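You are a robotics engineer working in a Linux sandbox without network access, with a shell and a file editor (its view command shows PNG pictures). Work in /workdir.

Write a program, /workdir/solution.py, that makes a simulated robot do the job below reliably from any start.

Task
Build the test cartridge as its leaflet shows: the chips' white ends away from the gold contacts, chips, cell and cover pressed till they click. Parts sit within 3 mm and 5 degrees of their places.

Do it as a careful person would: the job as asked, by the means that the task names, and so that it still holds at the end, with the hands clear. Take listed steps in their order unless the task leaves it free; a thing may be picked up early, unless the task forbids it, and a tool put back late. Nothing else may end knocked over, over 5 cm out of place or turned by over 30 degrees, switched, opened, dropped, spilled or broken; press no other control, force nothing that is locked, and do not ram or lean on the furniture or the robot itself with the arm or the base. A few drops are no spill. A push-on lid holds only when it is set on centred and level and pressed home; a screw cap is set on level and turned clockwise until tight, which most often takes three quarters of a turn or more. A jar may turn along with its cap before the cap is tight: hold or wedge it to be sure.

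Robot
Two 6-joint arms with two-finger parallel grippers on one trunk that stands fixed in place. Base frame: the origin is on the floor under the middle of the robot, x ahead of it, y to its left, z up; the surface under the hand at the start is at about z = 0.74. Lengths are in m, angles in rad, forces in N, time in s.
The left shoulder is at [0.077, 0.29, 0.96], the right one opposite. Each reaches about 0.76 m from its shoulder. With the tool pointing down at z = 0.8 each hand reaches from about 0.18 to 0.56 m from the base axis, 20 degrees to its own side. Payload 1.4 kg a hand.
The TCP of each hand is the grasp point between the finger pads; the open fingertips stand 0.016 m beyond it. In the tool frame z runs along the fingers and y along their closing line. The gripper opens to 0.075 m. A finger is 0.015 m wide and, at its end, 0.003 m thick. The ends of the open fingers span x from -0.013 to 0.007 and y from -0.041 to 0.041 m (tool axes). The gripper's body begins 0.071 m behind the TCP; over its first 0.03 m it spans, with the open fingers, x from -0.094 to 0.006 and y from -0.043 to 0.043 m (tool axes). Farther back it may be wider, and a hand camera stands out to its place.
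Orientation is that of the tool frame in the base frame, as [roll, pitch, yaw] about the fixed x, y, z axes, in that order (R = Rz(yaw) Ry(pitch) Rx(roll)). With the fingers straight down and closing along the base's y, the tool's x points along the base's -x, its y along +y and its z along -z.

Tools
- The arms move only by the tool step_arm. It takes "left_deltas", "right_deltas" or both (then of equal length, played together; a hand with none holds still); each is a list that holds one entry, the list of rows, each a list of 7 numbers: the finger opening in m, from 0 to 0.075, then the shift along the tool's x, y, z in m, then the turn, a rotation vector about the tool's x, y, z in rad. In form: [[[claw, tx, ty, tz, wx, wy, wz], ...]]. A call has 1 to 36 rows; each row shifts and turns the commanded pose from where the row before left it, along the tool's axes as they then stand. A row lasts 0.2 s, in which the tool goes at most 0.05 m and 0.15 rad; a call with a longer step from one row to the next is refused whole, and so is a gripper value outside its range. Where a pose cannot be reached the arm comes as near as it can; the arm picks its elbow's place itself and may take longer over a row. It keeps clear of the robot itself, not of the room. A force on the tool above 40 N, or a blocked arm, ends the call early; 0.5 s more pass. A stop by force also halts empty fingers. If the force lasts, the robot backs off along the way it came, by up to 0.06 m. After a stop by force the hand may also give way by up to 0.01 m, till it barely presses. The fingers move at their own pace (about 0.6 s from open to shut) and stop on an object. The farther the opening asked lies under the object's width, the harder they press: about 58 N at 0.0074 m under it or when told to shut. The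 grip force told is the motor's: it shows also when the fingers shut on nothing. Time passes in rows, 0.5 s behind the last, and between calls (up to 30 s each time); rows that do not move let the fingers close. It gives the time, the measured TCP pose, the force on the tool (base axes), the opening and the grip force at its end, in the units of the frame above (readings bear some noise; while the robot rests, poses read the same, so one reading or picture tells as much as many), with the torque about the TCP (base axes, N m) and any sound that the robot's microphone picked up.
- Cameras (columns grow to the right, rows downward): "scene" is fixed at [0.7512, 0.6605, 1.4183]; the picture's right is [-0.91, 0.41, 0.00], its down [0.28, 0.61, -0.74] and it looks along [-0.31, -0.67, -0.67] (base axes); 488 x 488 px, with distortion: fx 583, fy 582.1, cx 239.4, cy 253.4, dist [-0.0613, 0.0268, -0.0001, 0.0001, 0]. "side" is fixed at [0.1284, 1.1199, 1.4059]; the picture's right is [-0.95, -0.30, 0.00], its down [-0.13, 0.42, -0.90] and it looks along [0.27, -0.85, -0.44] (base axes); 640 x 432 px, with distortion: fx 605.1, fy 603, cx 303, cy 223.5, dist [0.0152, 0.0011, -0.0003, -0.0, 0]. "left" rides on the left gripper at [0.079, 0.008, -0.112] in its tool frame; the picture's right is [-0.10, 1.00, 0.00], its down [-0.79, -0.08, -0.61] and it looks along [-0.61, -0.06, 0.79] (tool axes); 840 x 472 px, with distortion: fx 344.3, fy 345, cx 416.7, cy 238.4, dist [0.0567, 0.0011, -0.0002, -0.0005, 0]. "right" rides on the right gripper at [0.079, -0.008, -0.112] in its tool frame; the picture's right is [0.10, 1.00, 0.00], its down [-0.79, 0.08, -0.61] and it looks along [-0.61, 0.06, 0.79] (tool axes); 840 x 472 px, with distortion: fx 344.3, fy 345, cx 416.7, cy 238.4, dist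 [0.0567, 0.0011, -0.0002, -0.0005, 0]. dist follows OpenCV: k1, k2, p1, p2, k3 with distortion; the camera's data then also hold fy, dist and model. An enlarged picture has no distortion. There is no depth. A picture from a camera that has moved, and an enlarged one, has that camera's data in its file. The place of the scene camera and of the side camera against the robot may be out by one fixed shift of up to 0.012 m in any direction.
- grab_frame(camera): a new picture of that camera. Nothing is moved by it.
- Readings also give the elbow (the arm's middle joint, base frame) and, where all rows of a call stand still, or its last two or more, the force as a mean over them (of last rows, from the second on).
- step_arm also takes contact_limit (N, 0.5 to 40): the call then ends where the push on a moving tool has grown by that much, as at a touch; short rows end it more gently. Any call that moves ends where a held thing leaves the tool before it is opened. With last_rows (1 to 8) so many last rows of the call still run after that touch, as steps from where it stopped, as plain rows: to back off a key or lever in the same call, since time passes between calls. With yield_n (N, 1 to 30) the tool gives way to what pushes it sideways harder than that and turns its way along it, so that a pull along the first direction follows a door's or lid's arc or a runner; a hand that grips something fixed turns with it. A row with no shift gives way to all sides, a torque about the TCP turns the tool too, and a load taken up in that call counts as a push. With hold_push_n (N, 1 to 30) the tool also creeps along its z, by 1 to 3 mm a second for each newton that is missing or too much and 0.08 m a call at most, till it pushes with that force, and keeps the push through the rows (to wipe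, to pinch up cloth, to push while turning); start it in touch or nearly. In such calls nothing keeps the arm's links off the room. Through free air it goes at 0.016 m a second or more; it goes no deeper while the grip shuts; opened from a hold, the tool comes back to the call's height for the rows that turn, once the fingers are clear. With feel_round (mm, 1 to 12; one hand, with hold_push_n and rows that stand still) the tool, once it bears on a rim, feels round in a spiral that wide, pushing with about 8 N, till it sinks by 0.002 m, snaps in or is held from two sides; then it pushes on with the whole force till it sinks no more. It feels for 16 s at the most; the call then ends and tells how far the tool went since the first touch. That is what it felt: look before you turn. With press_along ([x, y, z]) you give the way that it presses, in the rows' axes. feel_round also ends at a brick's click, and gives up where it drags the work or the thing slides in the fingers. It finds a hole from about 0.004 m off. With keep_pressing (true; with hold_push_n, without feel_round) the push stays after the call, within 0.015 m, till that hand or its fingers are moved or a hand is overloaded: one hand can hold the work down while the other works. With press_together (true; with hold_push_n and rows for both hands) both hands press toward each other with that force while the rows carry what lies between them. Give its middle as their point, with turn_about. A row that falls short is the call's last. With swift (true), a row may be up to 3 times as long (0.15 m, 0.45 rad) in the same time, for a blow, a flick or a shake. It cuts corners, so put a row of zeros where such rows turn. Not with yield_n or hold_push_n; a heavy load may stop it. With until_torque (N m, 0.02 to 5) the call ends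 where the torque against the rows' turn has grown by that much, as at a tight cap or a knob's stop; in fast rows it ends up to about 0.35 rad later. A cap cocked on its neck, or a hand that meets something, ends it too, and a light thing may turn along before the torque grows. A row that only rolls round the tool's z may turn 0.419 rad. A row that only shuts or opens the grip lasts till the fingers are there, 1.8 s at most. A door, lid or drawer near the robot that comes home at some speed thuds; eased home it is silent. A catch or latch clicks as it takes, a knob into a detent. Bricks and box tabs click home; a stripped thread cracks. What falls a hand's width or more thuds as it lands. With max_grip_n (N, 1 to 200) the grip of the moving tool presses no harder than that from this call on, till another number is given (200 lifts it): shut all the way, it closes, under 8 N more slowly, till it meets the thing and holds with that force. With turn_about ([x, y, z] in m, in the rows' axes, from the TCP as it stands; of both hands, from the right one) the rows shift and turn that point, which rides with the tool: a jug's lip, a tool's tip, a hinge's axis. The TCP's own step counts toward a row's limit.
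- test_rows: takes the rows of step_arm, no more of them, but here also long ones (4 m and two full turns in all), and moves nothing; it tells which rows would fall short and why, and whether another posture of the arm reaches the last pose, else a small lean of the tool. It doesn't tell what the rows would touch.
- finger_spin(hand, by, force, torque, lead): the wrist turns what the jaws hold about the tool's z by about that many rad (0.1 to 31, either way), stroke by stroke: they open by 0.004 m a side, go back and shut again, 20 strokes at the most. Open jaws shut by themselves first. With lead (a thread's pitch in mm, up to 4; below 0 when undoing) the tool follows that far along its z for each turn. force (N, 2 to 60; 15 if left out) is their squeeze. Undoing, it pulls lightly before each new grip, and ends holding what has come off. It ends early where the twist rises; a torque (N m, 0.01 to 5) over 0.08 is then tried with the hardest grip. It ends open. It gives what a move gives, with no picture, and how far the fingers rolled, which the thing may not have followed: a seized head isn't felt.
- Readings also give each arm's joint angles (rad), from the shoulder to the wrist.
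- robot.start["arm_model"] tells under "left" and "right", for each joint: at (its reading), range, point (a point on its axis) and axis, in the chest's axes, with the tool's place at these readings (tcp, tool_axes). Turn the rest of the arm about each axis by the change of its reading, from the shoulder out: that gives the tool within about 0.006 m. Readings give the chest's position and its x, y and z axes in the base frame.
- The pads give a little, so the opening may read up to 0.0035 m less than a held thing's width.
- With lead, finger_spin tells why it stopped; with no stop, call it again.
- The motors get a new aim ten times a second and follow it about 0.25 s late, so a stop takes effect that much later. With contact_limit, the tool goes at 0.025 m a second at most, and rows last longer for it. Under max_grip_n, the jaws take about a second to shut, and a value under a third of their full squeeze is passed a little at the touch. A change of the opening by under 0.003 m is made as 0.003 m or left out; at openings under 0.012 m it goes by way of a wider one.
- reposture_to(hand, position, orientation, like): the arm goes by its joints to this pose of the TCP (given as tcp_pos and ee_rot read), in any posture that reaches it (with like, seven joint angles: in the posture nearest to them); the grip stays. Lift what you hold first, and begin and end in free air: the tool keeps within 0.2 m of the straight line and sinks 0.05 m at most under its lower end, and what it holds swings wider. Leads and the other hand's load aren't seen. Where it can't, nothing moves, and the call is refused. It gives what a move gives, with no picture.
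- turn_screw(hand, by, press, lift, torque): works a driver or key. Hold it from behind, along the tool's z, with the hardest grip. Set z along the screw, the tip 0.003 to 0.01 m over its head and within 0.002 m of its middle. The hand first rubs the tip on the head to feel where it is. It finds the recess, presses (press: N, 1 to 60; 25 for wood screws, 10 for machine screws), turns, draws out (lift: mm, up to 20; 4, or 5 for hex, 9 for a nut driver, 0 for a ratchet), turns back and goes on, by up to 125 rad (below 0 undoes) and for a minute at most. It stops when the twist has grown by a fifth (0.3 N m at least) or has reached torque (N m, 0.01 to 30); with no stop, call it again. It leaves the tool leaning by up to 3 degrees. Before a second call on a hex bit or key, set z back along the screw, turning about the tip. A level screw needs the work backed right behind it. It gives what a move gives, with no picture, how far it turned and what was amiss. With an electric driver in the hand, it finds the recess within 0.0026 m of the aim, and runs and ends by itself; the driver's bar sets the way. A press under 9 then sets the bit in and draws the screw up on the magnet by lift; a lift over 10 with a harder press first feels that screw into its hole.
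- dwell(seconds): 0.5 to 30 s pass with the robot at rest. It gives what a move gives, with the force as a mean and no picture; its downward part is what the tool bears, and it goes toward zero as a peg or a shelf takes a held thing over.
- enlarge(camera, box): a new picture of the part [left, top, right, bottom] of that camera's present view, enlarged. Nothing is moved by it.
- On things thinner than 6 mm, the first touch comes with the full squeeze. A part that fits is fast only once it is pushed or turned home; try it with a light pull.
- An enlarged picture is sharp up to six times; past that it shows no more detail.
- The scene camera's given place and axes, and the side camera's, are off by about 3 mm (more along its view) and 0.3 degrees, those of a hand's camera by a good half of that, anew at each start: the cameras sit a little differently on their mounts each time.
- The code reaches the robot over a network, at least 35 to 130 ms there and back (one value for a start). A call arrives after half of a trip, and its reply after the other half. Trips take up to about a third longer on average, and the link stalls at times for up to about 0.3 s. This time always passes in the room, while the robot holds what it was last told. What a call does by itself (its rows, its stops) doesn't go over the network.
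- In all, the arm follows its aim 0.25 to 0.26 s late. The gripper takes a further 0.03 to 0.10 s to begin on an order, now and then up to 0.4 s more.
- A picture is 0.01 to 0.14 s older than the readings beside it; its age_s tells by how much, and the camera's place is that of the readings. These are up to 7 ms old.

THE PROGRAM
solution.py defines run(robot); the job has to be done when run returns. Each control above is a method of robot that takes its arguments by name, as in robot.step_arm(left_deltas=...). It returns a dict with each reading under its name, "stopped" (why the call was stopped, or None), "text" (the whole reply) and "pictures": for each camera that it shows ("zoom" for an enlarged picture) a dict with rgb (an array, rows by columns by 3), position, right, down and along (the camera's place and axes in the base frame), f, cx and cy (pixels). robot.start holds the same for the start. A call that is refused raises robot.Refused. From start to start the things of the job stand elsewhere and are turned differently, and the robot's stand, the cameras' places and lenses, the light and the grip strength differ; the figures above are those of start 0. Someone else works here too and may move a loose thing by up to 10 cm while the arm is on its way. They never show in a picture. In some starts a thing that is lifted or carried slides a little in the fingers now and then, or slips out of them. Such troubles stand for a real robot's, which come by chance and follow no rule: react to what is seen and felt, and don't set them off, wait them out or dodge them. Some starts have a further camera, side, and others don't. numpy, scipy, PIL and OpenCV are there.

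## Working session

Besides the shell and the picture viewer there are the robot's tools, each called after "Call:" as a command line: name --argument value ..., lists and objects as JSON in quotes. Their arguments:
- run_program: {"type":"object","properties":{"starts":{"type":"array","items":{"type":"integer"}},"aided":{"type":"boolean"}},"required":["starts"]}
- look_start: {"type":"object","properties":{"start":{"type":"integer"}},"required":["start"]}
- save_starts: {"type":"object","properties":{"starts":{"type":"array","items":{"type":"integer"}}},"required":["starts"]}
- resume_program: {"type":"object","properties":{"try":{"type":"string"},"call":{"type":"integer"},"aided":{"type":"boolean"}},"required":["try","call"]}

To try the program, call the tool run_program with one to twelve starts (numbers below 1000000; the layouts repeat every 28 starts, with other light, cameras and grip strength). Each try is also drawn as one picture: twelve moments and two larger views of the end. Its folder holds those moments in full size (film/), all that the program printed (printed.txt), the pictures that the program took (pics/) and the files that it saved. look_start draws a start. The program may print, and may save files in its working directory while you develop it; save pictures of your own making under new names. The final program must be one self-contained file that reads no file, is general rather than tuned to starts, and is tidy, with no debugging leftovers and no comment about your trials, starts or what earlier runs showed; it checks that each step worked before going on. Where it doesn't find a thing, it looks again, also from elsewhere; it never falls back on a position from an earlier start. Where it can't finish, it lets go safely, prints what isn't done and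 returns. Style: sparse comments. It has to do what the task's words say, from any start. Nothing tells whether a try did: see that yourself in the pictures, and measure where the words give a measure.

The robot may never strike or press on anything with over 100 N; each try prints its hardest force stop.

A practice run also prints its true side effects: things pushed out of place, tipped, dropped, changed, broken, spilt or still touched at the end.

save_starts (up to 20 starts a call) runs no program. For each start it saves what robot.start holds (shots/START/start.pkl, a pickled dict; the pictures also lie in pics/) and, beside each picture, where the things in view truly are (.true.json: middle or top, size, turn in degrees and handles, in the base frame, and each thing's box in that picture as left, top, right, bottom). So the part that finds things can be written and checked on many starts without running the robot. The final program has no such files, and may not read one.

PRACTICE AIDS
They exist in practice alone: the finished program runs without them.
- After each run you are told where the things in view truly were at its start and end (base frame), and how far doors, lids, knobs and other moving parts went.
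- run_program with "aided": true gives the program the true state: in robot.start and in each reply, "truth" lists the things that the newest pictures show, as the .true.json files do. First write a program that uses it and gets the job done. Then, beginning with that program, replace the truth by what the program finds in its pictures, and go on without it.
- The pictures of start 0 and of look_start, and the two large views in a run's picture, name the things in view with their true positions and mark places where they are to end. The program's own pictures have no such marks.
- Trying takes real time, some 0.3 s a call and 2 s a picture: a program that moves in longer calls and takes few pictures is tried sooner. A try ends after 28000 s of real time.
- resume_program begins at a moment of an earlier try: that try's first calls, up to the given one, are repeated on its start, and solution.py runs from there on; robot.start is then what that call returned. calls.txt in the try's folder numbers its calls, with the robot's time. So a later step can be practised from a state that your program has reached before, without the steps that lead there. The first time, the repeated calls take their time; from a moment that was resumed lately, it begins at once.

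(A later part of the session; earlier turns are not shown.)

```bash
cd /workdir; cat src/e_scene.py
```

```text
# ---------------------------------------------------------------- finding things

LEGIBLE = 0.15  # how far a label has to face the camera


def slopes(rgb):
    """Colour gradients, evened out so that faint and strong edges count nearly alike."""
    image = cv2.GaussianBlur(rgb.astype("f4"), (0, 0), 1.1)
    g = np.dstack([cv2.Sobel(image, -1, 1, 0), cv2.Sobel(image, -1, 0, 1)]) / 8
    g /= np.sqrt((g ** 2).sum(2, keepdims=True) + 36)
    return g[..., :3].copy(), g[..., 3:].copy()


class Stencil:
    """Slides small drawings of a kind of part over the picture, up to reach mm from a point."""

    def __init__(self, pic, kind, point, reach):
        uv, zoom = pic.project(point), pic.fx / norm(point - pic.T[:3, 3])
        half, scale = 1.25 * kind.radius * zoom, min(1, 26 / (kind.radius * zoom))
        self.window = pic.cut(uv - half - reach * zoom, uv + half + reach * zoom, scale)
        self.stamp = pic.cut(uv - half, uv + half, 2 * scale)
        self.usable = (self.window and self.stamp and self.stamp.w // 2 <= self.window.w
                       and self.stamp.h // 2 <= self.window.h)
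        if self.usable:
            self.seen = slopes(self.window.rgb)
            self.ground = np.median(self.window.rgb.reshape(-1, 3), 0)

    def by_edges(self, rgb, _):
        model = slopes(rgb)
        match = sum(cv2.matchTemplate(a, b, cv2.TM_CCORR) for a, b in zip(self.seen, model))
        return match / np.sqrt(1 + np.square(model).sum())

    def by_colours(self, rgb, mask):
        seen, model = (np.log(image.astype("f4") + 25) for image in (self.window.rgb, rgb))
        return -cv2.matchTemplate(seen, model, cv2.TM_SQDIFF, mask=mask) / (1 + mask.sum())

    def match(self, kind, T, measure):
        """How well a part posed like T matches at best, and where its middle is in the window."""
        drawing = Drawing(self.stamp, [(kind.shape, T)])
        size, mask = (self.stamp.w // 2, self.stamp.h // 2), drawing.ids >= 0
        rgb, mask = (cv2.resize(image.astype("f4"), size, interpolation=cv2.INTER_AREA)
                     for image in (np.where(mask[..., None], drawing.rgb, self.ground), mask))
        _, best, _, corner = cv2.minMaxLoc(measure(rgb, mask))
        return best, corner + (self.stamp.project(apply(T, kind.middle)) - 0.5) / 2


def likely_poses(pic, kinds, spot, tier):
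    """The kinds and poses, lying about spot, whose drawings are most like the picture."""
    point, found = spot + [0, 0, kinds[0].middle[2]], []
    stencil = Stencil(pic, kinds[0], point, 0.95 * kinds[0].radius)
    for kind in kinds if stencil.usable else []:
        for (roll, pitch), yaw in itertools.product(kind.rests[tier], range(0, 360, 15)):
            T = turn(z=yaw) @ turn(y=pitch) @ turn(x=roll) @ shift(*-kind.middle)
            level = spot[2] - apply(T, kind.corners)[:, 2].min()
            there = shift(*pic.on_level(pic.project(point), level)) @ T
            likeness, uv = stencil.match(kind, there, stencil.by_edges)
            found.append((likeness, kind, shift(*stencil.window.on_level(uv, level)) @ T))
    return [f[1:] for f in sorted(found, key=lambda f: -f[0])]


def strangeness(pic, bodies):
    """For each pixel, 0 to 1: how unlike it is to what the known bodies should show there."""
    drawing = Drawing(pic, bodies)
    seen, model = (np.log(cv2.GaussianBlur(rgb.astype("f4"), (0, 0), 0.8) + 25)
                   for rgb in (pic.rgb, drawing.rgb))
    hidden = drawing.hands(9) > 0
    off = seen - model
    off[hidden] = np.median(off[~hidden], 0)
    usual = cv2.medianBlur((off * 80 + 128).clip(0, 255).astype(np.uint8), 75)
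    amount = np.abs(off - (usual - 128.0) / 80).max(2).astype("f4")
    return cv2.erode((amount - 0.12) / 0.3, np.ones((2, 2))).clip(0, 1) * ~hidden


def colour_error(pic, bodies, others):
    """How far the picture's colours are from the bodies', but for their brightness as a whole."""
    drawing = Drawing(pic, bodies + others)
    mine = drawing.shows(len(bodies))
    off = np.log((pic.rgb[mine] + 25.0) / (drawing.rgb[mine] + 25))
    return np.abs(off - np.median(off)).max(1).mean() if mine.any() else np.inf


def explains(pic, bodies, others):
    """Whether the picture's colours are more like the bodies' than like those behind them."""
    without, drawing = Drawing(pic, others), Drawing(pic, bodies + others)
    mine, seen = drawing.shows(len(bodies)), np.log(pic.rgb + 25.0)
    rest = ~mine & (without.hands(9) == 0)
    if mine.sum() < 100 or rest.sum() < 100:
        return False
    seen -= np.median((seen - np.log(without.rgb + 25))[rest], 0)
    there, absent = ((seen - np.log(d.rgb + 25))[mine] for d in (drawing, without))
    there -= np.median(there).clip(-0.2, 0.2)
    return np.abs(there).max(1).mean() < 0.85 * np.abs(absent).max(1).mean() + 0.03


def in_the_open(pic, body, others):
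    return Drawing(pic, [body] + others).shows(1).sum() > 0.65 * Drawing(pic, [body]).shows(1).sum()


def mat_pose(pic, level):
    """Roughly where the kit's blue mat lies."""
    cell = 4
    x, y = np.meshgrid(np.arange(150, 900, cell), np.arange(-700, 700, cell), indexing="ij")
    P = np.stack([x, y, np.full(x.shape, level)], -1)
    uv = pic.project(P).astype("f4")
    r, g, b = np.moveaxis(cv2.remap(pic.rgb, uv[..., 0], uv[..., 1], cv2.INTER_LINEAR) + 1.0, -1, 0)
    votes = np.where((b > 1.2 * r) & (g > 1.15 * r) & (b < 1.7 * g), 1, -0.3 * pic.shows(P)).astype("f4")
    u, v = np.meshgrid(*[np.arange(-300, 301, cell)] * 2, indexing="ij")
    found = []
    for yaw in range(-90, 90, 3):
        along = apply(turn(z=-yaw), np.stack([u, v, 0 * u], -1))
        mat = (np.abs(along[..., :2]) <= [100, 280]).all(-1).astype("f4")
        _, best, _, (j, i) = cv2.minMaxLoc(cv2.filter2D(votes, -1, mat, borderType=cv2.BORDER_CONSTANT))
        found.append((best, x[i, j], y[i, j], yaw))
    _, x, y, yaw = max(found)
    return shift(x, y, level) @ turn(z=yaw)


class Part:
    """A part that has been found. While an arm holds it, held is its pose in that tool."""

    def __init__(self, kind, T):
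        self.kind, self.lying = kind, T
        self.built = self.clicked = self.jammed = False
        self.misses = 0  # how often in a row the fingers did not get hold of it
        self.unread = kind in CHIPS  # its label and its white end are still to be seen from near
        self.arm = self.held = None

    @property
    def T(self):
        return self.arm.T @ self.held if self.arm else self.lying

    def put(self, T, arm=None):
        self.lying, self.arm, self.held = T, arm, arm and inv(arm.T) @ T

    def seen(self, T, pic):
        """Seen by the other hand, it tells where the holding hand is rather than how it is held."""
        if self.arm and self.arm.hand != pic.camera:
            self.arm.T = T @ inv(self.held)
        else:
            self.put(T, self.arm)

    def middle(self):
        return apply(self.T, self.kind.middle)

    def around(self, margin):
        return apply(self.T, lattice(self.kind.bounds + np.tile([-margin, margin], 3), 1000))


class Scene:
    """What is known of the bench. Its frame is the base's, as near as the kit's pose tells it."""

    TABLE_HEIGHT = 740

    def __init__(self, link):
        self.link, self.kit, self.parts = link, None, []
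        self.fastened = []  # kinds that have clicked home, and now go with the part that they are on
        self.lost = {}  # where parts that went missing were last seen
        self.doubtful = []  # spots that looked like a part but showed none
        self.arms = {hand: Arm(link, hand) for hand in HANDS}

    def part(self, kind):
        return next((p for p in self.parts if p.kind is kind), None)

    def seat(self, kind):
        if kind is UNREAD_CHIP:
            kind = self.unknown(BIG_CHIPS)[0]
        return (self.part(kind.on).T if kind.on else self.kit) @ kind.seat

    def unknown(self, kinds):
        return [kind for kind in kinds if not self.part(kind) and kind not in self.fastened]

    def missing(self, kinds):
        absent = self.unknown(kinds)
        unread = [p for p in self.parts if p.kind is UNREAD_CHIP]
        if len(unread) >= len(set(absent) & set(BIG_CHIPS)):
            return [kind for kind in absent if kind not in BIG_CHIPS]
        return absent

    def members(self, kind, T):
        return [(kind, T)] + [(k, T @ k.seat) for k in self.fastened if k.on is kind]

    def shapes(self, kind, T):
        return [(k.shape, at) for k, at in self.members(kind, T)]

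    def bodies(self, but=None, built=None):
        """Shapes and poses: all of them, those that stand fast (built), or the others."""
        fast, rest = [(KIT, self.kit)], []
        for part in self.parts:
            if part is not but:
                (fast if part.built else rest).extend(self.shapes(part.kind, part.T))
        for arm in self.arms.values():
            rest += finger_bodies(arm.T, arm.width()) + [(PALM, arm.T)]
        return {True: fast, False: rest, None: fast + rest}[built]

    def solids(self, but=None):
        return sum((solids_at(T, kind.boxes) for p in self.parts if p is not but and not p.arm
                    for kind, T in self.members(p.kind, p.T)), solids_at(self.kit, KIT_BOXES))

    def ground(self, P):
        """The height of the mat or the table under P."""
        on_mat = (np.abs(apply(inv(self.kit), P)[..., :2]) < [100, 280]).all(-1)
        return self.kit[2, 3] + np.where(on_mat, 0, TABLE)

    def height(self, kind, T):
        """How far a part at T is over the ground."""
        corners = apply(T, kind.corners)
        return (corners[:, 2] - self.ground(corners)).min()

    def grounded(self, kind, T, pic):
        """What seems to be under the ground is nearer to the camera than it seems."""
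        ray = pic.T[:3, 3] - T[:3, 3]
        return shift(*max(0, -self.height(kind, T)) * ray / ray[2]) @ T

    def wedged(self, part):
        """Whether a chip sticks in a foam block otherwise than through the block's slots."""
        x0, x1, y0, y1 = part.kind.bounds[:4] + [1.5, -1.5, 0.3, -0.3]
        T = inv(self.kit) @ part.T
        P = apply(T, lattice((x0, x1, y0, y1, 2, 2), 2))
        return any(((np.abs(P - [x, y, 7]) < [a, b, 4.5]).all(1)).any() and norm(T[:2, 3] - [x, y]) > 3
                   for x, y, a, b in FOAMS)

    def follow_kit(self):
        """Whether the kit was pushed. If so, what lies on it is taken to have gone along."""
        before = self.kit
        riders = [p for p in self.parts if not p.arm and self.ground(p.middle()) == before[2, 3]]
        self.find_kit()
        moved = gap(before, self.kit)
        if norm(moved[:3]) + 4 * abs(moved[5]) < 12 or abs(moved[5]) > 90:
            self.kit = before
        for part in riders:
            part.put(self.kit @ inv(before) @ part.T)
        return self.kit is not before

    def find_kit(self, pic=None):
        pic = pic or Picture.of(self.link.call("grab_frame", camera="scene")["pictures"]["scene"])
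        level = self.TABLE_HEIGHT - TABLE
        eye, rough = pic.T[:3, 3], mat_pose(pic, level)
        parts = [(KIT, np.eye(4)), (SHELL.shape, SHELL.seat)]
        fit = max((fit_pose([pic], parts, rough @ turn(z=yaw), variance(15, 12, 1.5, 3), [],
                            (25, 12, 6, 3, 2)) for yaw in (0, 180)), key=lambda f: f.score)
        if fit.sure(0.35, 60):
            kit = shift(*fit.T[:2, 3], level) @ turn(z=heading(fit.T))
            slant = apply(kit @ inv(fit.T), eye) - eye
            self.kit = shift(*-slant[:2]) @ kit

    def locate(self, arm, slack=0):
        """Wide looks, till the hand is found and no longer creeps."""
        for _ in range(4):
            before = arm.T
            pic = self.look(arm, slack=slack)
            if norm(gap(before, arm.T)[:3]) < 4 and (pic.anchored or slack):
                break
            slack = 10
            self.link.call("dwell", seconds=1)
        return pic

    def look(self, arm, focus=None, on_board=False, slack=0):
        """A picture from the arm's camera. What stands fast in it tells where the arm truly is.

        on_board lets the board alone settle that, since all else has a little play against it.
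        """
        pic = arm.shoot(focus)
        T, cov = arm.T, 4 * arm.doubt() + slack ** 2 * variance(1, 1, 0.2, 0.2)
        fast = [(shape, inv(T) @ at) for shape, at in self.bodies(built=True)]
        rest = self.bodies(built=False)
        doubt = np.sqrt(np.trace(cov[:3, :3])) + 2 * np.sqrt(np.trace(cov[3:, 3:]))
        radii = [r for r in (40, 20, 8, 4) if r < 1.5 * doubt] + [2, 1]
        radii += [0.5] * (focus is not None)
        fit = fit_pose([pic], fast, T, cov, rest, radii[:-2] if on_board else radii)
        if slack:
            near = fit_pose([pic], fast, T, cov, rest, (4, 2, 1))
            fit = max(fit, near, key=lambda f: f.score * f.sure(0.4))
        if on_board:
            rest += [(shape, fit.T @ at) for shape, at in fast if shape is not BOARD.shape]
            board = [(shape, at) for shape, at in fast if shape is BOARD.shape]
            fit = fit_pose([pic], board, fit.T, cov, rest, (2, 1, 0.5), T)
        if fit.sure(0.4):
            arm.seen_at(T @ inv(fit.T) @ T, fit.cov)
            for other in self.arms.values():
                if not other.error.sightings:
                    other.drift[:3] = arm.drift[:3]
        pic.T, pic.anchored = arm.T @ arm.mount, fit.sure(0.4)
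        return pic

    def fit(self, kind, T, pic, spread, turning, but=None):
        """The best pose near T. Unless the part is held, a level one is preferred."""
        radii = [r for r in (24, 12, 6, 3) if r <= 2.5 * spread] + [1.5, 0.8, 0.5]
        middle = shift(*kind.middle)
        guesses = [(T @ middle, turning, 0)]
        if abs(T[2, 2]) > 0.96 and not (but and but.arm):
            guesses.append((levelled(T @ middle), 0.8, 0.04))
        looks = [self.shapes(kind, inv(middle))] + [[(shape, inv(middle))] for shape in kind.guises]
        others = self.bodies(but)
        fits = [(fit_pose([pic], shapes, guess, variance(spread, spread, lean, turning), others, radii),
                 bonus) for guess, lean, bonus in guesses for shapes in looks]
        fit = max(fits, key=lambda f: f[0].score + f[1])[0]
        fit.T = fit.T @ inv(middle)
        return fit

    def merit(self, pic, kind, fit, but=None):
        return fit.score - colour_error(pic, self.shapes(kind, fit.T), self.bodies(but))

    def believable(self, pic, kind, fit):
        edge_on = kind is CELL and abs(facing(fit.T, pic)) < 0.4
        if not fit.sure() or edge_on or not -12 < self.height(kind, fit.T) < 30:
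            return False
        return fit.sure(0.8, 80) or explains(pic, self.shapes(kind, fit.T), self.bodies())

    def find(self, part, pic, spread, turning):
        """Corrects a part's pose by a picture, if the part is there; gives the fit."""
        fit = self.fit(part.kind, part.T, pic, spread, turning, part)
        while spread > 1.1 and not fit.sure(0.7):
            spread, turning = spread / 2, turning / 2
            fit = max(fit, self.fit(part.kind, part.T, pic, spread, turning, part), key=lambda f: f.score * f.sure())
        if part.kind is CELL and not part.arm and fit.T[2, 2] < -0.98:
            fit.T = self.grounded(CELL, fit.T, pic)
        if fit.sure():
            part.seen(fit.T, pic)
        return fit

    def candidates(self, part):
        """Each kind and turn that a part may prove to have once it is seen from above."""
        kinds = [part.kind] * (part.kind is not UNREAD_CHIP)
        if part.kind in BIG_CHIPS + [UNREAD_CHIP]:
            kinds += self.unknown(BIG_CHIPS)
        turns = (0, 180) if part.kind in CHIPS else (0, 30, -30) if part.kind is CELL else (0,)
        return list(itertools.product(kinds, turns))

    def find_holder(self, part, pic):
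        """Roughly, by the other hand's picture of the part, where the hand that holds it is."""
        middle = part.middle()
        stencil = Stencil(pic, part.kind, middle, 35)
        if stencil.usable:
            _, uv = max((stencil.match(kind, part.T @ turn(z=yaw), stencil.by_colours)
                         for kind, yaw in self.candidates(part)), key=lambda match: match[0])
            there = pic.T[:3, 3] + apply(inv(pic.T), middle)[2] * stencil.window.rays(uv)
            part.arm.T = shift(*there - middle) @ part.arm.T

    def read(self, part, pic, spread, turning):
        """Whether the part is there, with any label and turned any way that it may be."""
        fits = [(self.fit(kind, part.T @ turn(z=yaw), pic, spread, turning, part), kind, yaw)
                for kind, yaw in self.candidates(part)]
        fit, kind, yaw = max(fits, key=lambda f: self.merit(pic, f[1], f[0], part))
        if fit.sure():
            part.kind, part.unread = kind, False
            part.put(part.T @ turn(z=yaw), part.arm)
            part.seen(fit.T, pic)
        return fit.sure()

    def usual_places(self, kind):
        places = [self.kit @ home for home in kind.homes]
        if kind in self.lost and kind.on and self.part(kind.on):
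            places += [self.seat(kind) @ shift(z=kind.proud), self.lost[kind]]
        return places

    def search(self, arm, kinds, patience):
        """Looks for the missing ones among kinds in what the arm's camera sees."""
        wide = self.locate(arm)
        for kind in self.missing(kinds):
            for place in self.usual_places(kind):
                part = Part(kind, place)
                if self.in_sight(wide, part.around(0)) > 0.3:
                    pic = arm.shoot(part.around(10))
                    if self.believable(pic, kind, self.find(part, pic, 2, 3)):
                        self.add(part)
                        break
        for group in ([COVER], [BOARD], [SHELL], BIG_CHIPS, [LOGIC_CHIP], [CELL]):
            failed, first = [], group[0]
            if any(self.in_sight(wide, Part(first, self.kit @ T).around(0)) < 0.3 for T in first.homes):
                continue
            while len(failed) < patience:
                wanted = [kind for kind in self.missing(kinds) if kind in group]
                spot = self.strange_spot(wide, wanted, failed) if wanted else None
                if spot is None:
                    break
                zoom = arm.shoot(spot + lattice((-1, 1, -1, 1, 0, 0), 2) * 2.3 * first.radius)
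                if not self.identify(zoom, wanted + [UNREAD_CHIP] * (group is BIG_CHIPS), spot):
                    failed.append(spot)
            self.doubtful += failed

    def add(self, part):
        self.parts.append(part)
        if part.kind is SHELL and norm(gap(part.T, self.seat(SHELL))) < 3.5:
            part.put(self.seat(SHELL))
            part.built = True

    def build_in(self, part):
        if part.kind.presses:
            self.parts.remove(part)
            self.fastened.append(part.kind)
        else:
            seat = self.seat(part.kind)
            off = inv(seat) @ part.T
            part.put(seat @ shift(*off[:2, 3]) @ turn(z=heading(off)))
            part.built = True

    def in_sight(self, pic, P):
        """The share of the points that the picture shows."""
        u, v = pic.project(P[pic.shows(P, 5)]).astype(int).T
        return (Drawing(pic, self.bodies()).hands(4)[v, u] == 0).sum() / len(P)

    def strange_spot(self, pic, kinds, failed):
        """The place within reach that looks most like an unknown thing as big as these kinds."""
        radius = kinds[0].radius
        uv = np.stack(np.meshgrid(np.arange(pic.w), np.arange(pic.h)), -1)
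        P = pic.on_level(uv, self.kit[2, 3])
        x, y = P[..., 0], np.abs(P[..., 1])
        within = (x > 220) & (y < 540) & (np.hypot(x - 60, y - 300) < 700)
        x, y, _ = np.moveaxis(apply(inv(self.kit), P), -1, 0)
        lettering = (np.abs(x + 91) < 6) & (np.abs(y) < 48) & (np.ptp(pic.rgb, axis=2) < 70)
        strange = strangeness(pic, self.bodies()) * (within & ~lettering)
        strange *= np.clip(1 - (x - LEAFLET_FOOT) / 40, 0, 1)
        lost = [self.lost[kind][:3, 3] for kind in kinds if kind in self.lost]
        for spots, reach, weight in ((failed, 12, 0), (self.doubtful, 12, 0.4), (lost, 35, 2.5)):
            if spots:
                near = cKDTree(np.array(spots)[:, :2]).query(P[::4, ::4, :2])[0] < radius + reach
                strange[cv2.resize(near.astype(np.uint8), (pic.w, pic.h)) > 0] *= weight
        size = radius * pic.fx / norm(P[pic.h // 4, pic.w // 2] - pic.T[:3, 3])
        _, most, _, peak = cv2.minMaxLoc(cv2.GaussianBlur(strange.astype("f4"), (0, 0), 0.45 * size))
        if most < 0.04:
            return None
        level = self.ground(P[peak[::-1]])
        if (np.abs(apply(inv(self.seat(SHELL)), pic.on_level(peak, level + 15)))[:2] < [29, 62]).all():
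            level = level + 10 * any(p.built for p in self.parts if p.kind is BOARD)
        return pic.on_level(peak, level + 5) - [0, 0, 5]

    def identify(self, pic, kinds, spot):
        found, known = [], [apply(T, k.middle) for p in self.parts for k, T in self.members(p.kind, p.T)]
        for tier in (0, 1):
            for kind, T in likely_poses(pic, kinds, spot, tier)[:5]:
                fit = self.fit(kind, T, pic, 5, 12)
                alone = all(norm(apply(fit.T, kind.middle) - middle) > 7 for middle in known)
                if fit.sure(0.62, 40) and alone and self.believable(pic, kind, fit):
                    if in_the_open(pic, (kind.shape, fit.T), self.bodies()):
                        found.append((self.merit(pic, kind, fit), fit, kind))
            if any(fit.sure(0.75) for _, fit, _ in found):
                break
        if found:
            _, fit, kind = max(found, key=lambda f: f[0])
            unread = kind in BIG_CHIPS and facing(fit.T, pic) < LEGIBLE
            self.add(Part(UNREAD_CHIP if unread else kind, self.grounded(kind, fit.T, pic)))
        return bool(found)


def facing(T, pic):
    """From 1 where the top of a part at T faces the camera to -1 where its underside does."""
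    way = pic.T[:3, 3] - T[:3, 3]
    return T[:3, 2] @ way / norm(way)
```

```bash
cd /workdir; cat src/f_plan.py
```

```text
# ---------------------------------------------------------------- choosing grips and places

def shortfall(value, wanted):
    return np.maximum(wanted - value, 0)


def cheapest(costs, count):
    order = np.argsort(costs)[:count]
    return order[np.isfinite(costs[order])]


def crowding(room):
    return np.where(room > -3, 0.25 * shortfall(room, 4) + 3 * shortfall(room, 1.5), np.inf)


def viewpoint(spot, distance):
    """The hand and the tool pose that show a spot best, well clear of the fingers."""
    back = shift(*-(EYE + distance * np.array([-0.37, 0, 0.93])))
    options = [(8 * shortfall(ease(hand, T), 0.3) + abs(lean - 5) / 30 + abs(yaw) / 60
                + 0.01 * shortfall(side * T[1, 3], 50) + 0.05 * shortfall(T[0, 3], 250), hand, T)
               for hand, side in HANDS.items() for yaw in range(-45, 46, 15)
               for lean in range(-15, 36, 5) for T in [tool_pose(spot, yaw, lean) @ back]]
    return min(options, key=lambda option: option[0])[1:]


class Planner:
    SPARE_TO_TAKE, SPARE_TO_LEAVE = 10, 5.5  # how much wider than the part the fingers open
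    REGRIP, HANDOVER = 3, 6

    def __init__(self, scene):
        self.scene = scene

    def reach_cost(self, hand, tools):
        """How awkward it is for a hand to work from above at tool poses; infinite if it can't."""
        arm = self.scene.arms[hand]
        room = np.minimum(arm.ease(tools), arm.ease(shift(z=25) @ tools))
        down, view = -tools[..., 2, 2], tools[..., 2, :3] @ EYE / norm(EYE)
        cost = (10 * shortfall(room, 0.25) + 30 * shortfall(room, 0.13) + 2 * (1 - down)
                + 6 * shortfall(view, 0.55))
        return np.where((room > 0.003) & (down > 0.62), cost, np.inf)

    def work_cost(self, hand, tools, widths, spare, solids, own=()):
        """reach_cost, plus a cost for coming near things with the fingers open or shut."""
        cost = self.reach_cost(hand, tools)
        ok = np.flatnonzero(np.isfinite(cost))
        wide, shut = (hand_points(tools[ok], widths[ok] + extra) for extra in (spare, 0))
        room = np.minimum(clearance(wide, solids), clearance(shut, solids))
        room = np.minimum(room, 2 * clearance(wide, own))
        P = apply(inv(self.scene.kit), wide)
        near_leaflet = (P[..., 0] - LEAFLET_FOOT - 0.5 * (P[..., 2] - TABLE)).max(-1)
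        cost[ok] += crowding(room) + 0.12 * np.maximum(near_leaflet, 0)
        return cost

    def grip_cost(self, hand, part, T, spare, grips=None):
        """The cost of holding the part at T: with each grip of its kind, or as it is held now."""
        kind = part.kind
        grips, widths = grips or (kind.grips, kind.widths)
        return self.work_cost(hand, T @ grips, widths, spare, self.scene.solids(part),
                              solids_at(T, kind.boxes))

    def seat_cost(self, hand, part, grips=None):
        """The cost of pushing the part home with each grip, or of setting it on with a given one."""
        kind = part.kind
        T = self.scene.seat(kind) @ shift(z=kind.proud * (1 if grips else 0.5))
        grips = grips or (kind.holds, kind.widths)
        askew = (T @ grips[0])[:, :2] @ WRIST - T[:2, 3]
        return (self.grip_cost(hand, part, T, self.SPARE_TO_LEAVE, grips)
                + bool(kind.presses) * (np.linalg.norm(askew, axis=1) / 75) ** 2)

    @staticmethod
    def present_grip(part):
        return inv(part.held)[None], np.array([part.arm.width() + 1])

    def free_places(self, part, rest=np.eye(4)):
        """Poses in which the part would lie on the mat or the table with room all round."""
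        kit, kind = self.scene.kit, part.kind
        places = np.array([kit @ shift(x, y) @ turn(z=yaw) for x in range(-215, 70, 35)
                           for y in range(-245, 246, 35) for yaw in range(0, 360, 15)])
        x0, x1, y0, y1 = kind.bounds[:4] + [-17, 17, -17, 17]
        P = np.swapaxes(places[:, :3, :3] @ lattice((x0, x1, y0, y1, 2, 13), 13).T + places[:, :3, 3:], 1, 2)
        ground = self.scene.ground(P)
        places[:, 2, 3] = ground[:, 0]
        P[..., 2] += ground - kit[2, 3]
        ok = (np.ptp(ground, axis=1) == 0) & (P[..., 0].min(1) > 250)
        ok &= apply(inv(kit), P)[..., 0].max(1) < LEAFLET_FOOT
        places = places[ok][clearance(P[ok], self.scene.solids(part)) > 0]
        return places @ shift(z=-apply(rest, kind.corners)[:, 2].min()) @ rest

    def on_flat(self, hand, places, grips, widths):
        """For each place and grip: the cost of holding the part there on bare ground."""
        room = 2.5 * hand_points(grips, widths)[..., 2].min(-1)
        return self.reach_cost(hand, places[:, None] @ grips) + crowding(room)

    def onward(self, part, places, at_seat):
        """For each place: the cost of taking the part from there to its seat."""
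        kind, best = part.kind, np.full(len(places), np.inf)
        for hand in HANDS:
            k = cheapest(at_seat[hand] + kind.costs, 40)
            costs = self.on_flat(hand, places, kind.grips[k], kind.widths[k])
            best = np.minimum(best, (costs + at_seat[hand][k] + kind.costs[k]).min(1, initial=np.inf))
        return best

    def pick(self, part):
        """For each hand, the cost of each grip on the part as it lies, with all that follows."""
        kind = part.kind
        at_seat = {hand: self.seat_cost(hand, part) for hand in HANDS}
        height = self.scene.height(kind, part.T)
        T = shift(z=-height * (height < 3 and abs(part.T[2, 2]) > 0.99)) @ part.T
        here = {hand: self.grip_cost(hand, part, T, self.SPARE_TO_TAKE) + kind.costs for hand in HANDS}
        from_below = kind.grips[:, 2, 2]
        passing = self.HANDOVER + 15 * shortfall(from_below, 0.4)
        total = {hand: here[hand] + np.where(from_below > -0.3, passing, at_seat[hand]) for hand in HANDS}
        if min(total[hand].min() for hand in HANDS) > self.REGRIP:
            places = self.free_places(part)
            onward = self.onward(part, places, at_seat)
            for hand in HANDS:
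                k = cheapest(here[hand], 80)
                costs = self.on_flat(hand, places, kind.holds[k], kind.widths[k]) + onward[:, None]
                total[hand][k] = np.minimum(total[hand][k],
                                            here[hand][k] + self.REGRIP + costs.min(0, initial=np.inf))
        return total

    def place_to_lay(self, part, rest=None):
        """Where to lay the held part, upright for a better grip or else in a given rest; the cost."""
        hand, grip = part.arm.hand, self.present_grip(part)
        lying = np.eye(4) if rest is None else rest
        tips = hand_points(lying @ grip[0][0], grip[1][0])[:, 2].min()
        drop = shortfall(tips, apply(lying, part.kind.corners)[:, 2].min() + 0.6)
        places = shift(z=drop) @ self.free_places(part, lying)
        costs = self.reach_cost(hand, places @ grip[0][0]) + (drop if drop < 5 else np.inf)
        costs += np.linalg.norm(places[:, :2, 3] - part.T[:2, 3], axis=1) / 400
        if rest is None:
            costs += self.onward(part, places, {h: self.seat_cost(h, part) for h in HANDS})
        options = [(costs[k] - self.reach_cost(hand, places[k] @ grip[0][0])
                    + self.grip_cost(hand, part, places[k], self.SPARE_TO_LEAVE, grip)[0], places[k])
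                   for k in cheapest(costs, 15)]
        return min(options, key=lambda option: option[0], default=(np.inf, None))

    def place_to_leave(self, part):
        """Where to set the held part down, as flat as the grip allows; the cost."""
        rests = [turn(x=roll) for roll in (0, 180)]
        rests += [pose((tool_pose((0, 0, 0), 0, lean) @ part.held)[:3, :3], 0) for lean in (-25, 5, 35)]
        options = [(cost + 25 * norm(rest[:2, 2]), place)
                   for rest in rests for cost, place in [self.place_to_lay(part, rest)]]
        return min(options, key=lambda option: option[0])

    def press(self, part, last):
        """The hand, pose and opening at which both fingertips bear on the seated part.

        The wrist is soft, so the push runs along the line from it to the fingertips.
        """
        kind = part.kind
        top = self.scene.seat(kind) @ shift(z=kind.top)
        tools, widths = map(np.array, zip(*[(top @ turn(z=yaw + flip) @ tip, width) for yaw, width in kind.presses
                                            for flip in (0, 180) for tip in TIPS]))
        askew = tools[:, :2, :] @ WRIST - top[:2, 3]
        tools[:, :2, 3] += 0.04 * askew
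        change = np.linalg.norm(tools[:, :3, :3] - last.T[:3, :3], axis=(1, 2))
        costs = {hand: self.work_cost(hand, tools, widths, 0, self.scene.solids(part))
                 + (np.linalg.norm(askew, axis=1) / 35) ** 2
                 + (0.4 * change if hand == last.hand else 1.5) for hand in HANDS}
        hand = min(costs, key=lambda h: costs[h].min())
        return hand, tools[costs[hand].argmin()], widths[costs[hand].argmin()]

    def sweep(self, part):
        """The hand, first pose and shift with which shut fingers push the part into the open."""
        corners, middle, solids = apply(part.T, part.kind.corners), part.middle(), self.scene.solids(part)
        tips = np.array([turn(z=yaw) @ tip for yaw in range(-60, 61, 30) for tip in TIPS[7::3]])
        low, options = corners[:, 2].min(), [(np.inf, None, None, None)]
        for angle, level in itertools.product(range(0, 360, 30), np.arange(low + 2.5, corners[:, 2].max() - 2, 2.5)):
            way = turn(z=angle)[:3, 0]
            behind = ((middle - corners) @ way).max() + 8
            goal = apply(shift(*(behind + 6) * way + [0, 0, 5]) @ part.T, lattice(part.kind.bounds, 8))
            there = shortfall(clearance(goal, solids), 12) + abs(goal[:, 0].mean() - 400) / 50 + (level - low) / 3
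            tools = shift(*(middle - behind * way)[:2], level) @ tips
            for hand in HANDS:
                costs = np.max([self.work_cost(hand, shift(*s * way) @ tools, np.zeros(len(tools)), 0, solids)
                                for s in np.linspace(0, behind + 12, 4)], 0)
                options.append((costs.min() + there, hand, tools[costs.argmin()], (behind + 12) * way))
        return min(options, key=lambda option: option[0])[1:]

    def hold_down(self, part, hand):
        """A pose in which that hand's shut fingertips bear on the mat, near the held part."""
        kit, holder = self.scene.kit, part.arm
        tools = np.array([kit @ shift(x, y) @ turn(z=yaw) @ tip for x in range(-90, 91, 15)
                          for y in range(-255, 256, 15) for yaw in range(-90, 91, 30) for tip in TIPS[7::2]])
        way = tools[:, :3, 3] - part.middle()
        tools = tools[(HANDS[hand] * way[:, 1] > 50) & (np.linalg.norm(way, axis=1) < 320)]
        costs = np.linalg.norm(tools[:, :3, 3] - part.middle(), axis=1) / 30 + self.reach_cost(hand, tools)
        costs += (np.linalg.norm(tools[:, :2] @ WRIST - tools[:, :2, 3], axis=1) / 50) ** 2
        busy = np.vstack([hand_points(holder.T, holder.width()), apply(holder.T, CAMERA_ROOM)])
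        busy, solids = cKDTree(np.vstack([busy, busy + [0, 0, 30]])), self.scene.solids()
        for k in cheapest(costs, None):
            P = np.vstack([hand_points(tools[k], 0), apply(tools[k], CAMERA_ROOM)])
            if busy.query(P)[0].min() > 42 and clearance(P + [0, 0, 8], solids[:1] + solids[2:]) > 8:
                return tools[k]

    def taking_grips(self, part, taker):
        """For each grip: the cost for the other hand to take the held part so and go on with it."""
        kind, (giving, width) = part.kind, self.present_grip(part)
        costs = kind.costs + 4 * shortfall(-kind.holds[:, 2, 2], 0.95)
        if kind is not UNREAD_CHIP:
            costs += np.minimum(self.seat_cost(taker, part), self.REGRIP)
        facing = kind.holds[:, :3, 2] @ giving[0, :3, 2] < -0.2
        costs[~facing | (kind.holds[:, 2, 2] > -0.8)] = np.inf
        giver = cKDTree(hand_points(giving[0], width[0]))
        for k in np.flatnonzero(np.isfinite(costs)):
            P = hand_points(kind.holds[k], kind.widths[k] + np.array([0, self.SPARE_TO_TAKE]))
            room = giver.query(P.reshape(-1, 3), distance_upper_bound=20)[0].min()
            costs[k] += crowding(min(room, 20) - 4.5) + crowding(2 * clearance(P[1], solids_at(np.eye(4), kind.boxes)))
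        return costs

    def posture_cost(self, hand, tools, middles):
        """How awkward tool poses are for a hand that meets the other one at middles."""
        arm = self.scene.arms[hand]
        room = np.minimum(arm.ease(tools), arm.ease(tools @ shift(z=-70)))
        wrist = tools[..., :3, :] @ WRIST
        ok = (room > 0.12) & (HANDS[hand] * (wrist - middles)[..., 1] > 70)
        cost = np.where(ok, 8 * shortfall(room, 0.35), np.inf)
        P = hand_points(tools[ok], np.full(ok.sum(), 50))[:, ::3]
        cost[ok] += np.where((P[..., 2].min(1) > self.scene.kit[2, 3] + 38) & (P[..., 0].min(1) > 200),
                             0, np.inf)
        return cost

    def meeting(self, part, taker):
        """A pose for the held part in the air, and the grip with which the other hand takes it."""
        kind, level = part.kind, self.scene.kit[2, 3]
        grip_costs = self.taking_grips(part, taker)
        turns = np.array([pose(R) for R in Rotation.random(2500, random_state=0).as_matrix()])
        poses = np.concatenate([shift(x, y, level + z) @ turns @ shift(*-kind.middle)
                                for x in (320, 370) for y in (-50, 0, 50) for z in (60, 85, 110)])
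        middles = poses[:, :3, :] @ np.r_[kind.middle, 1]
        costs = self.posture_cost(part.arm.hand, poses @ inv(part.held), middles) + middles[:, 2] / 50
        costs += 0.3 * np.linalg.norm(poses[:, :3, :3] - part.T[:3, :3], axis=(1, 2))
        near = np.flatnonzero(np.isfinite(costs))
        options = [(np.inf, None, None)]
        for k in cheapest(grip_costs, None):
            if grip_costs[k] + costs.min() > min(option[0] for option in options) - 1:
                break
            total = costs[near] + self.posture_cost(taker, poses[near] @ kind.holds[k], middles[near])
            options += [(total[i] + grip_costs[k], poses[near[i]], k) for i in cheapest(total, 1)]
        return min(options, key=lambda option: option[0])[1:]
```

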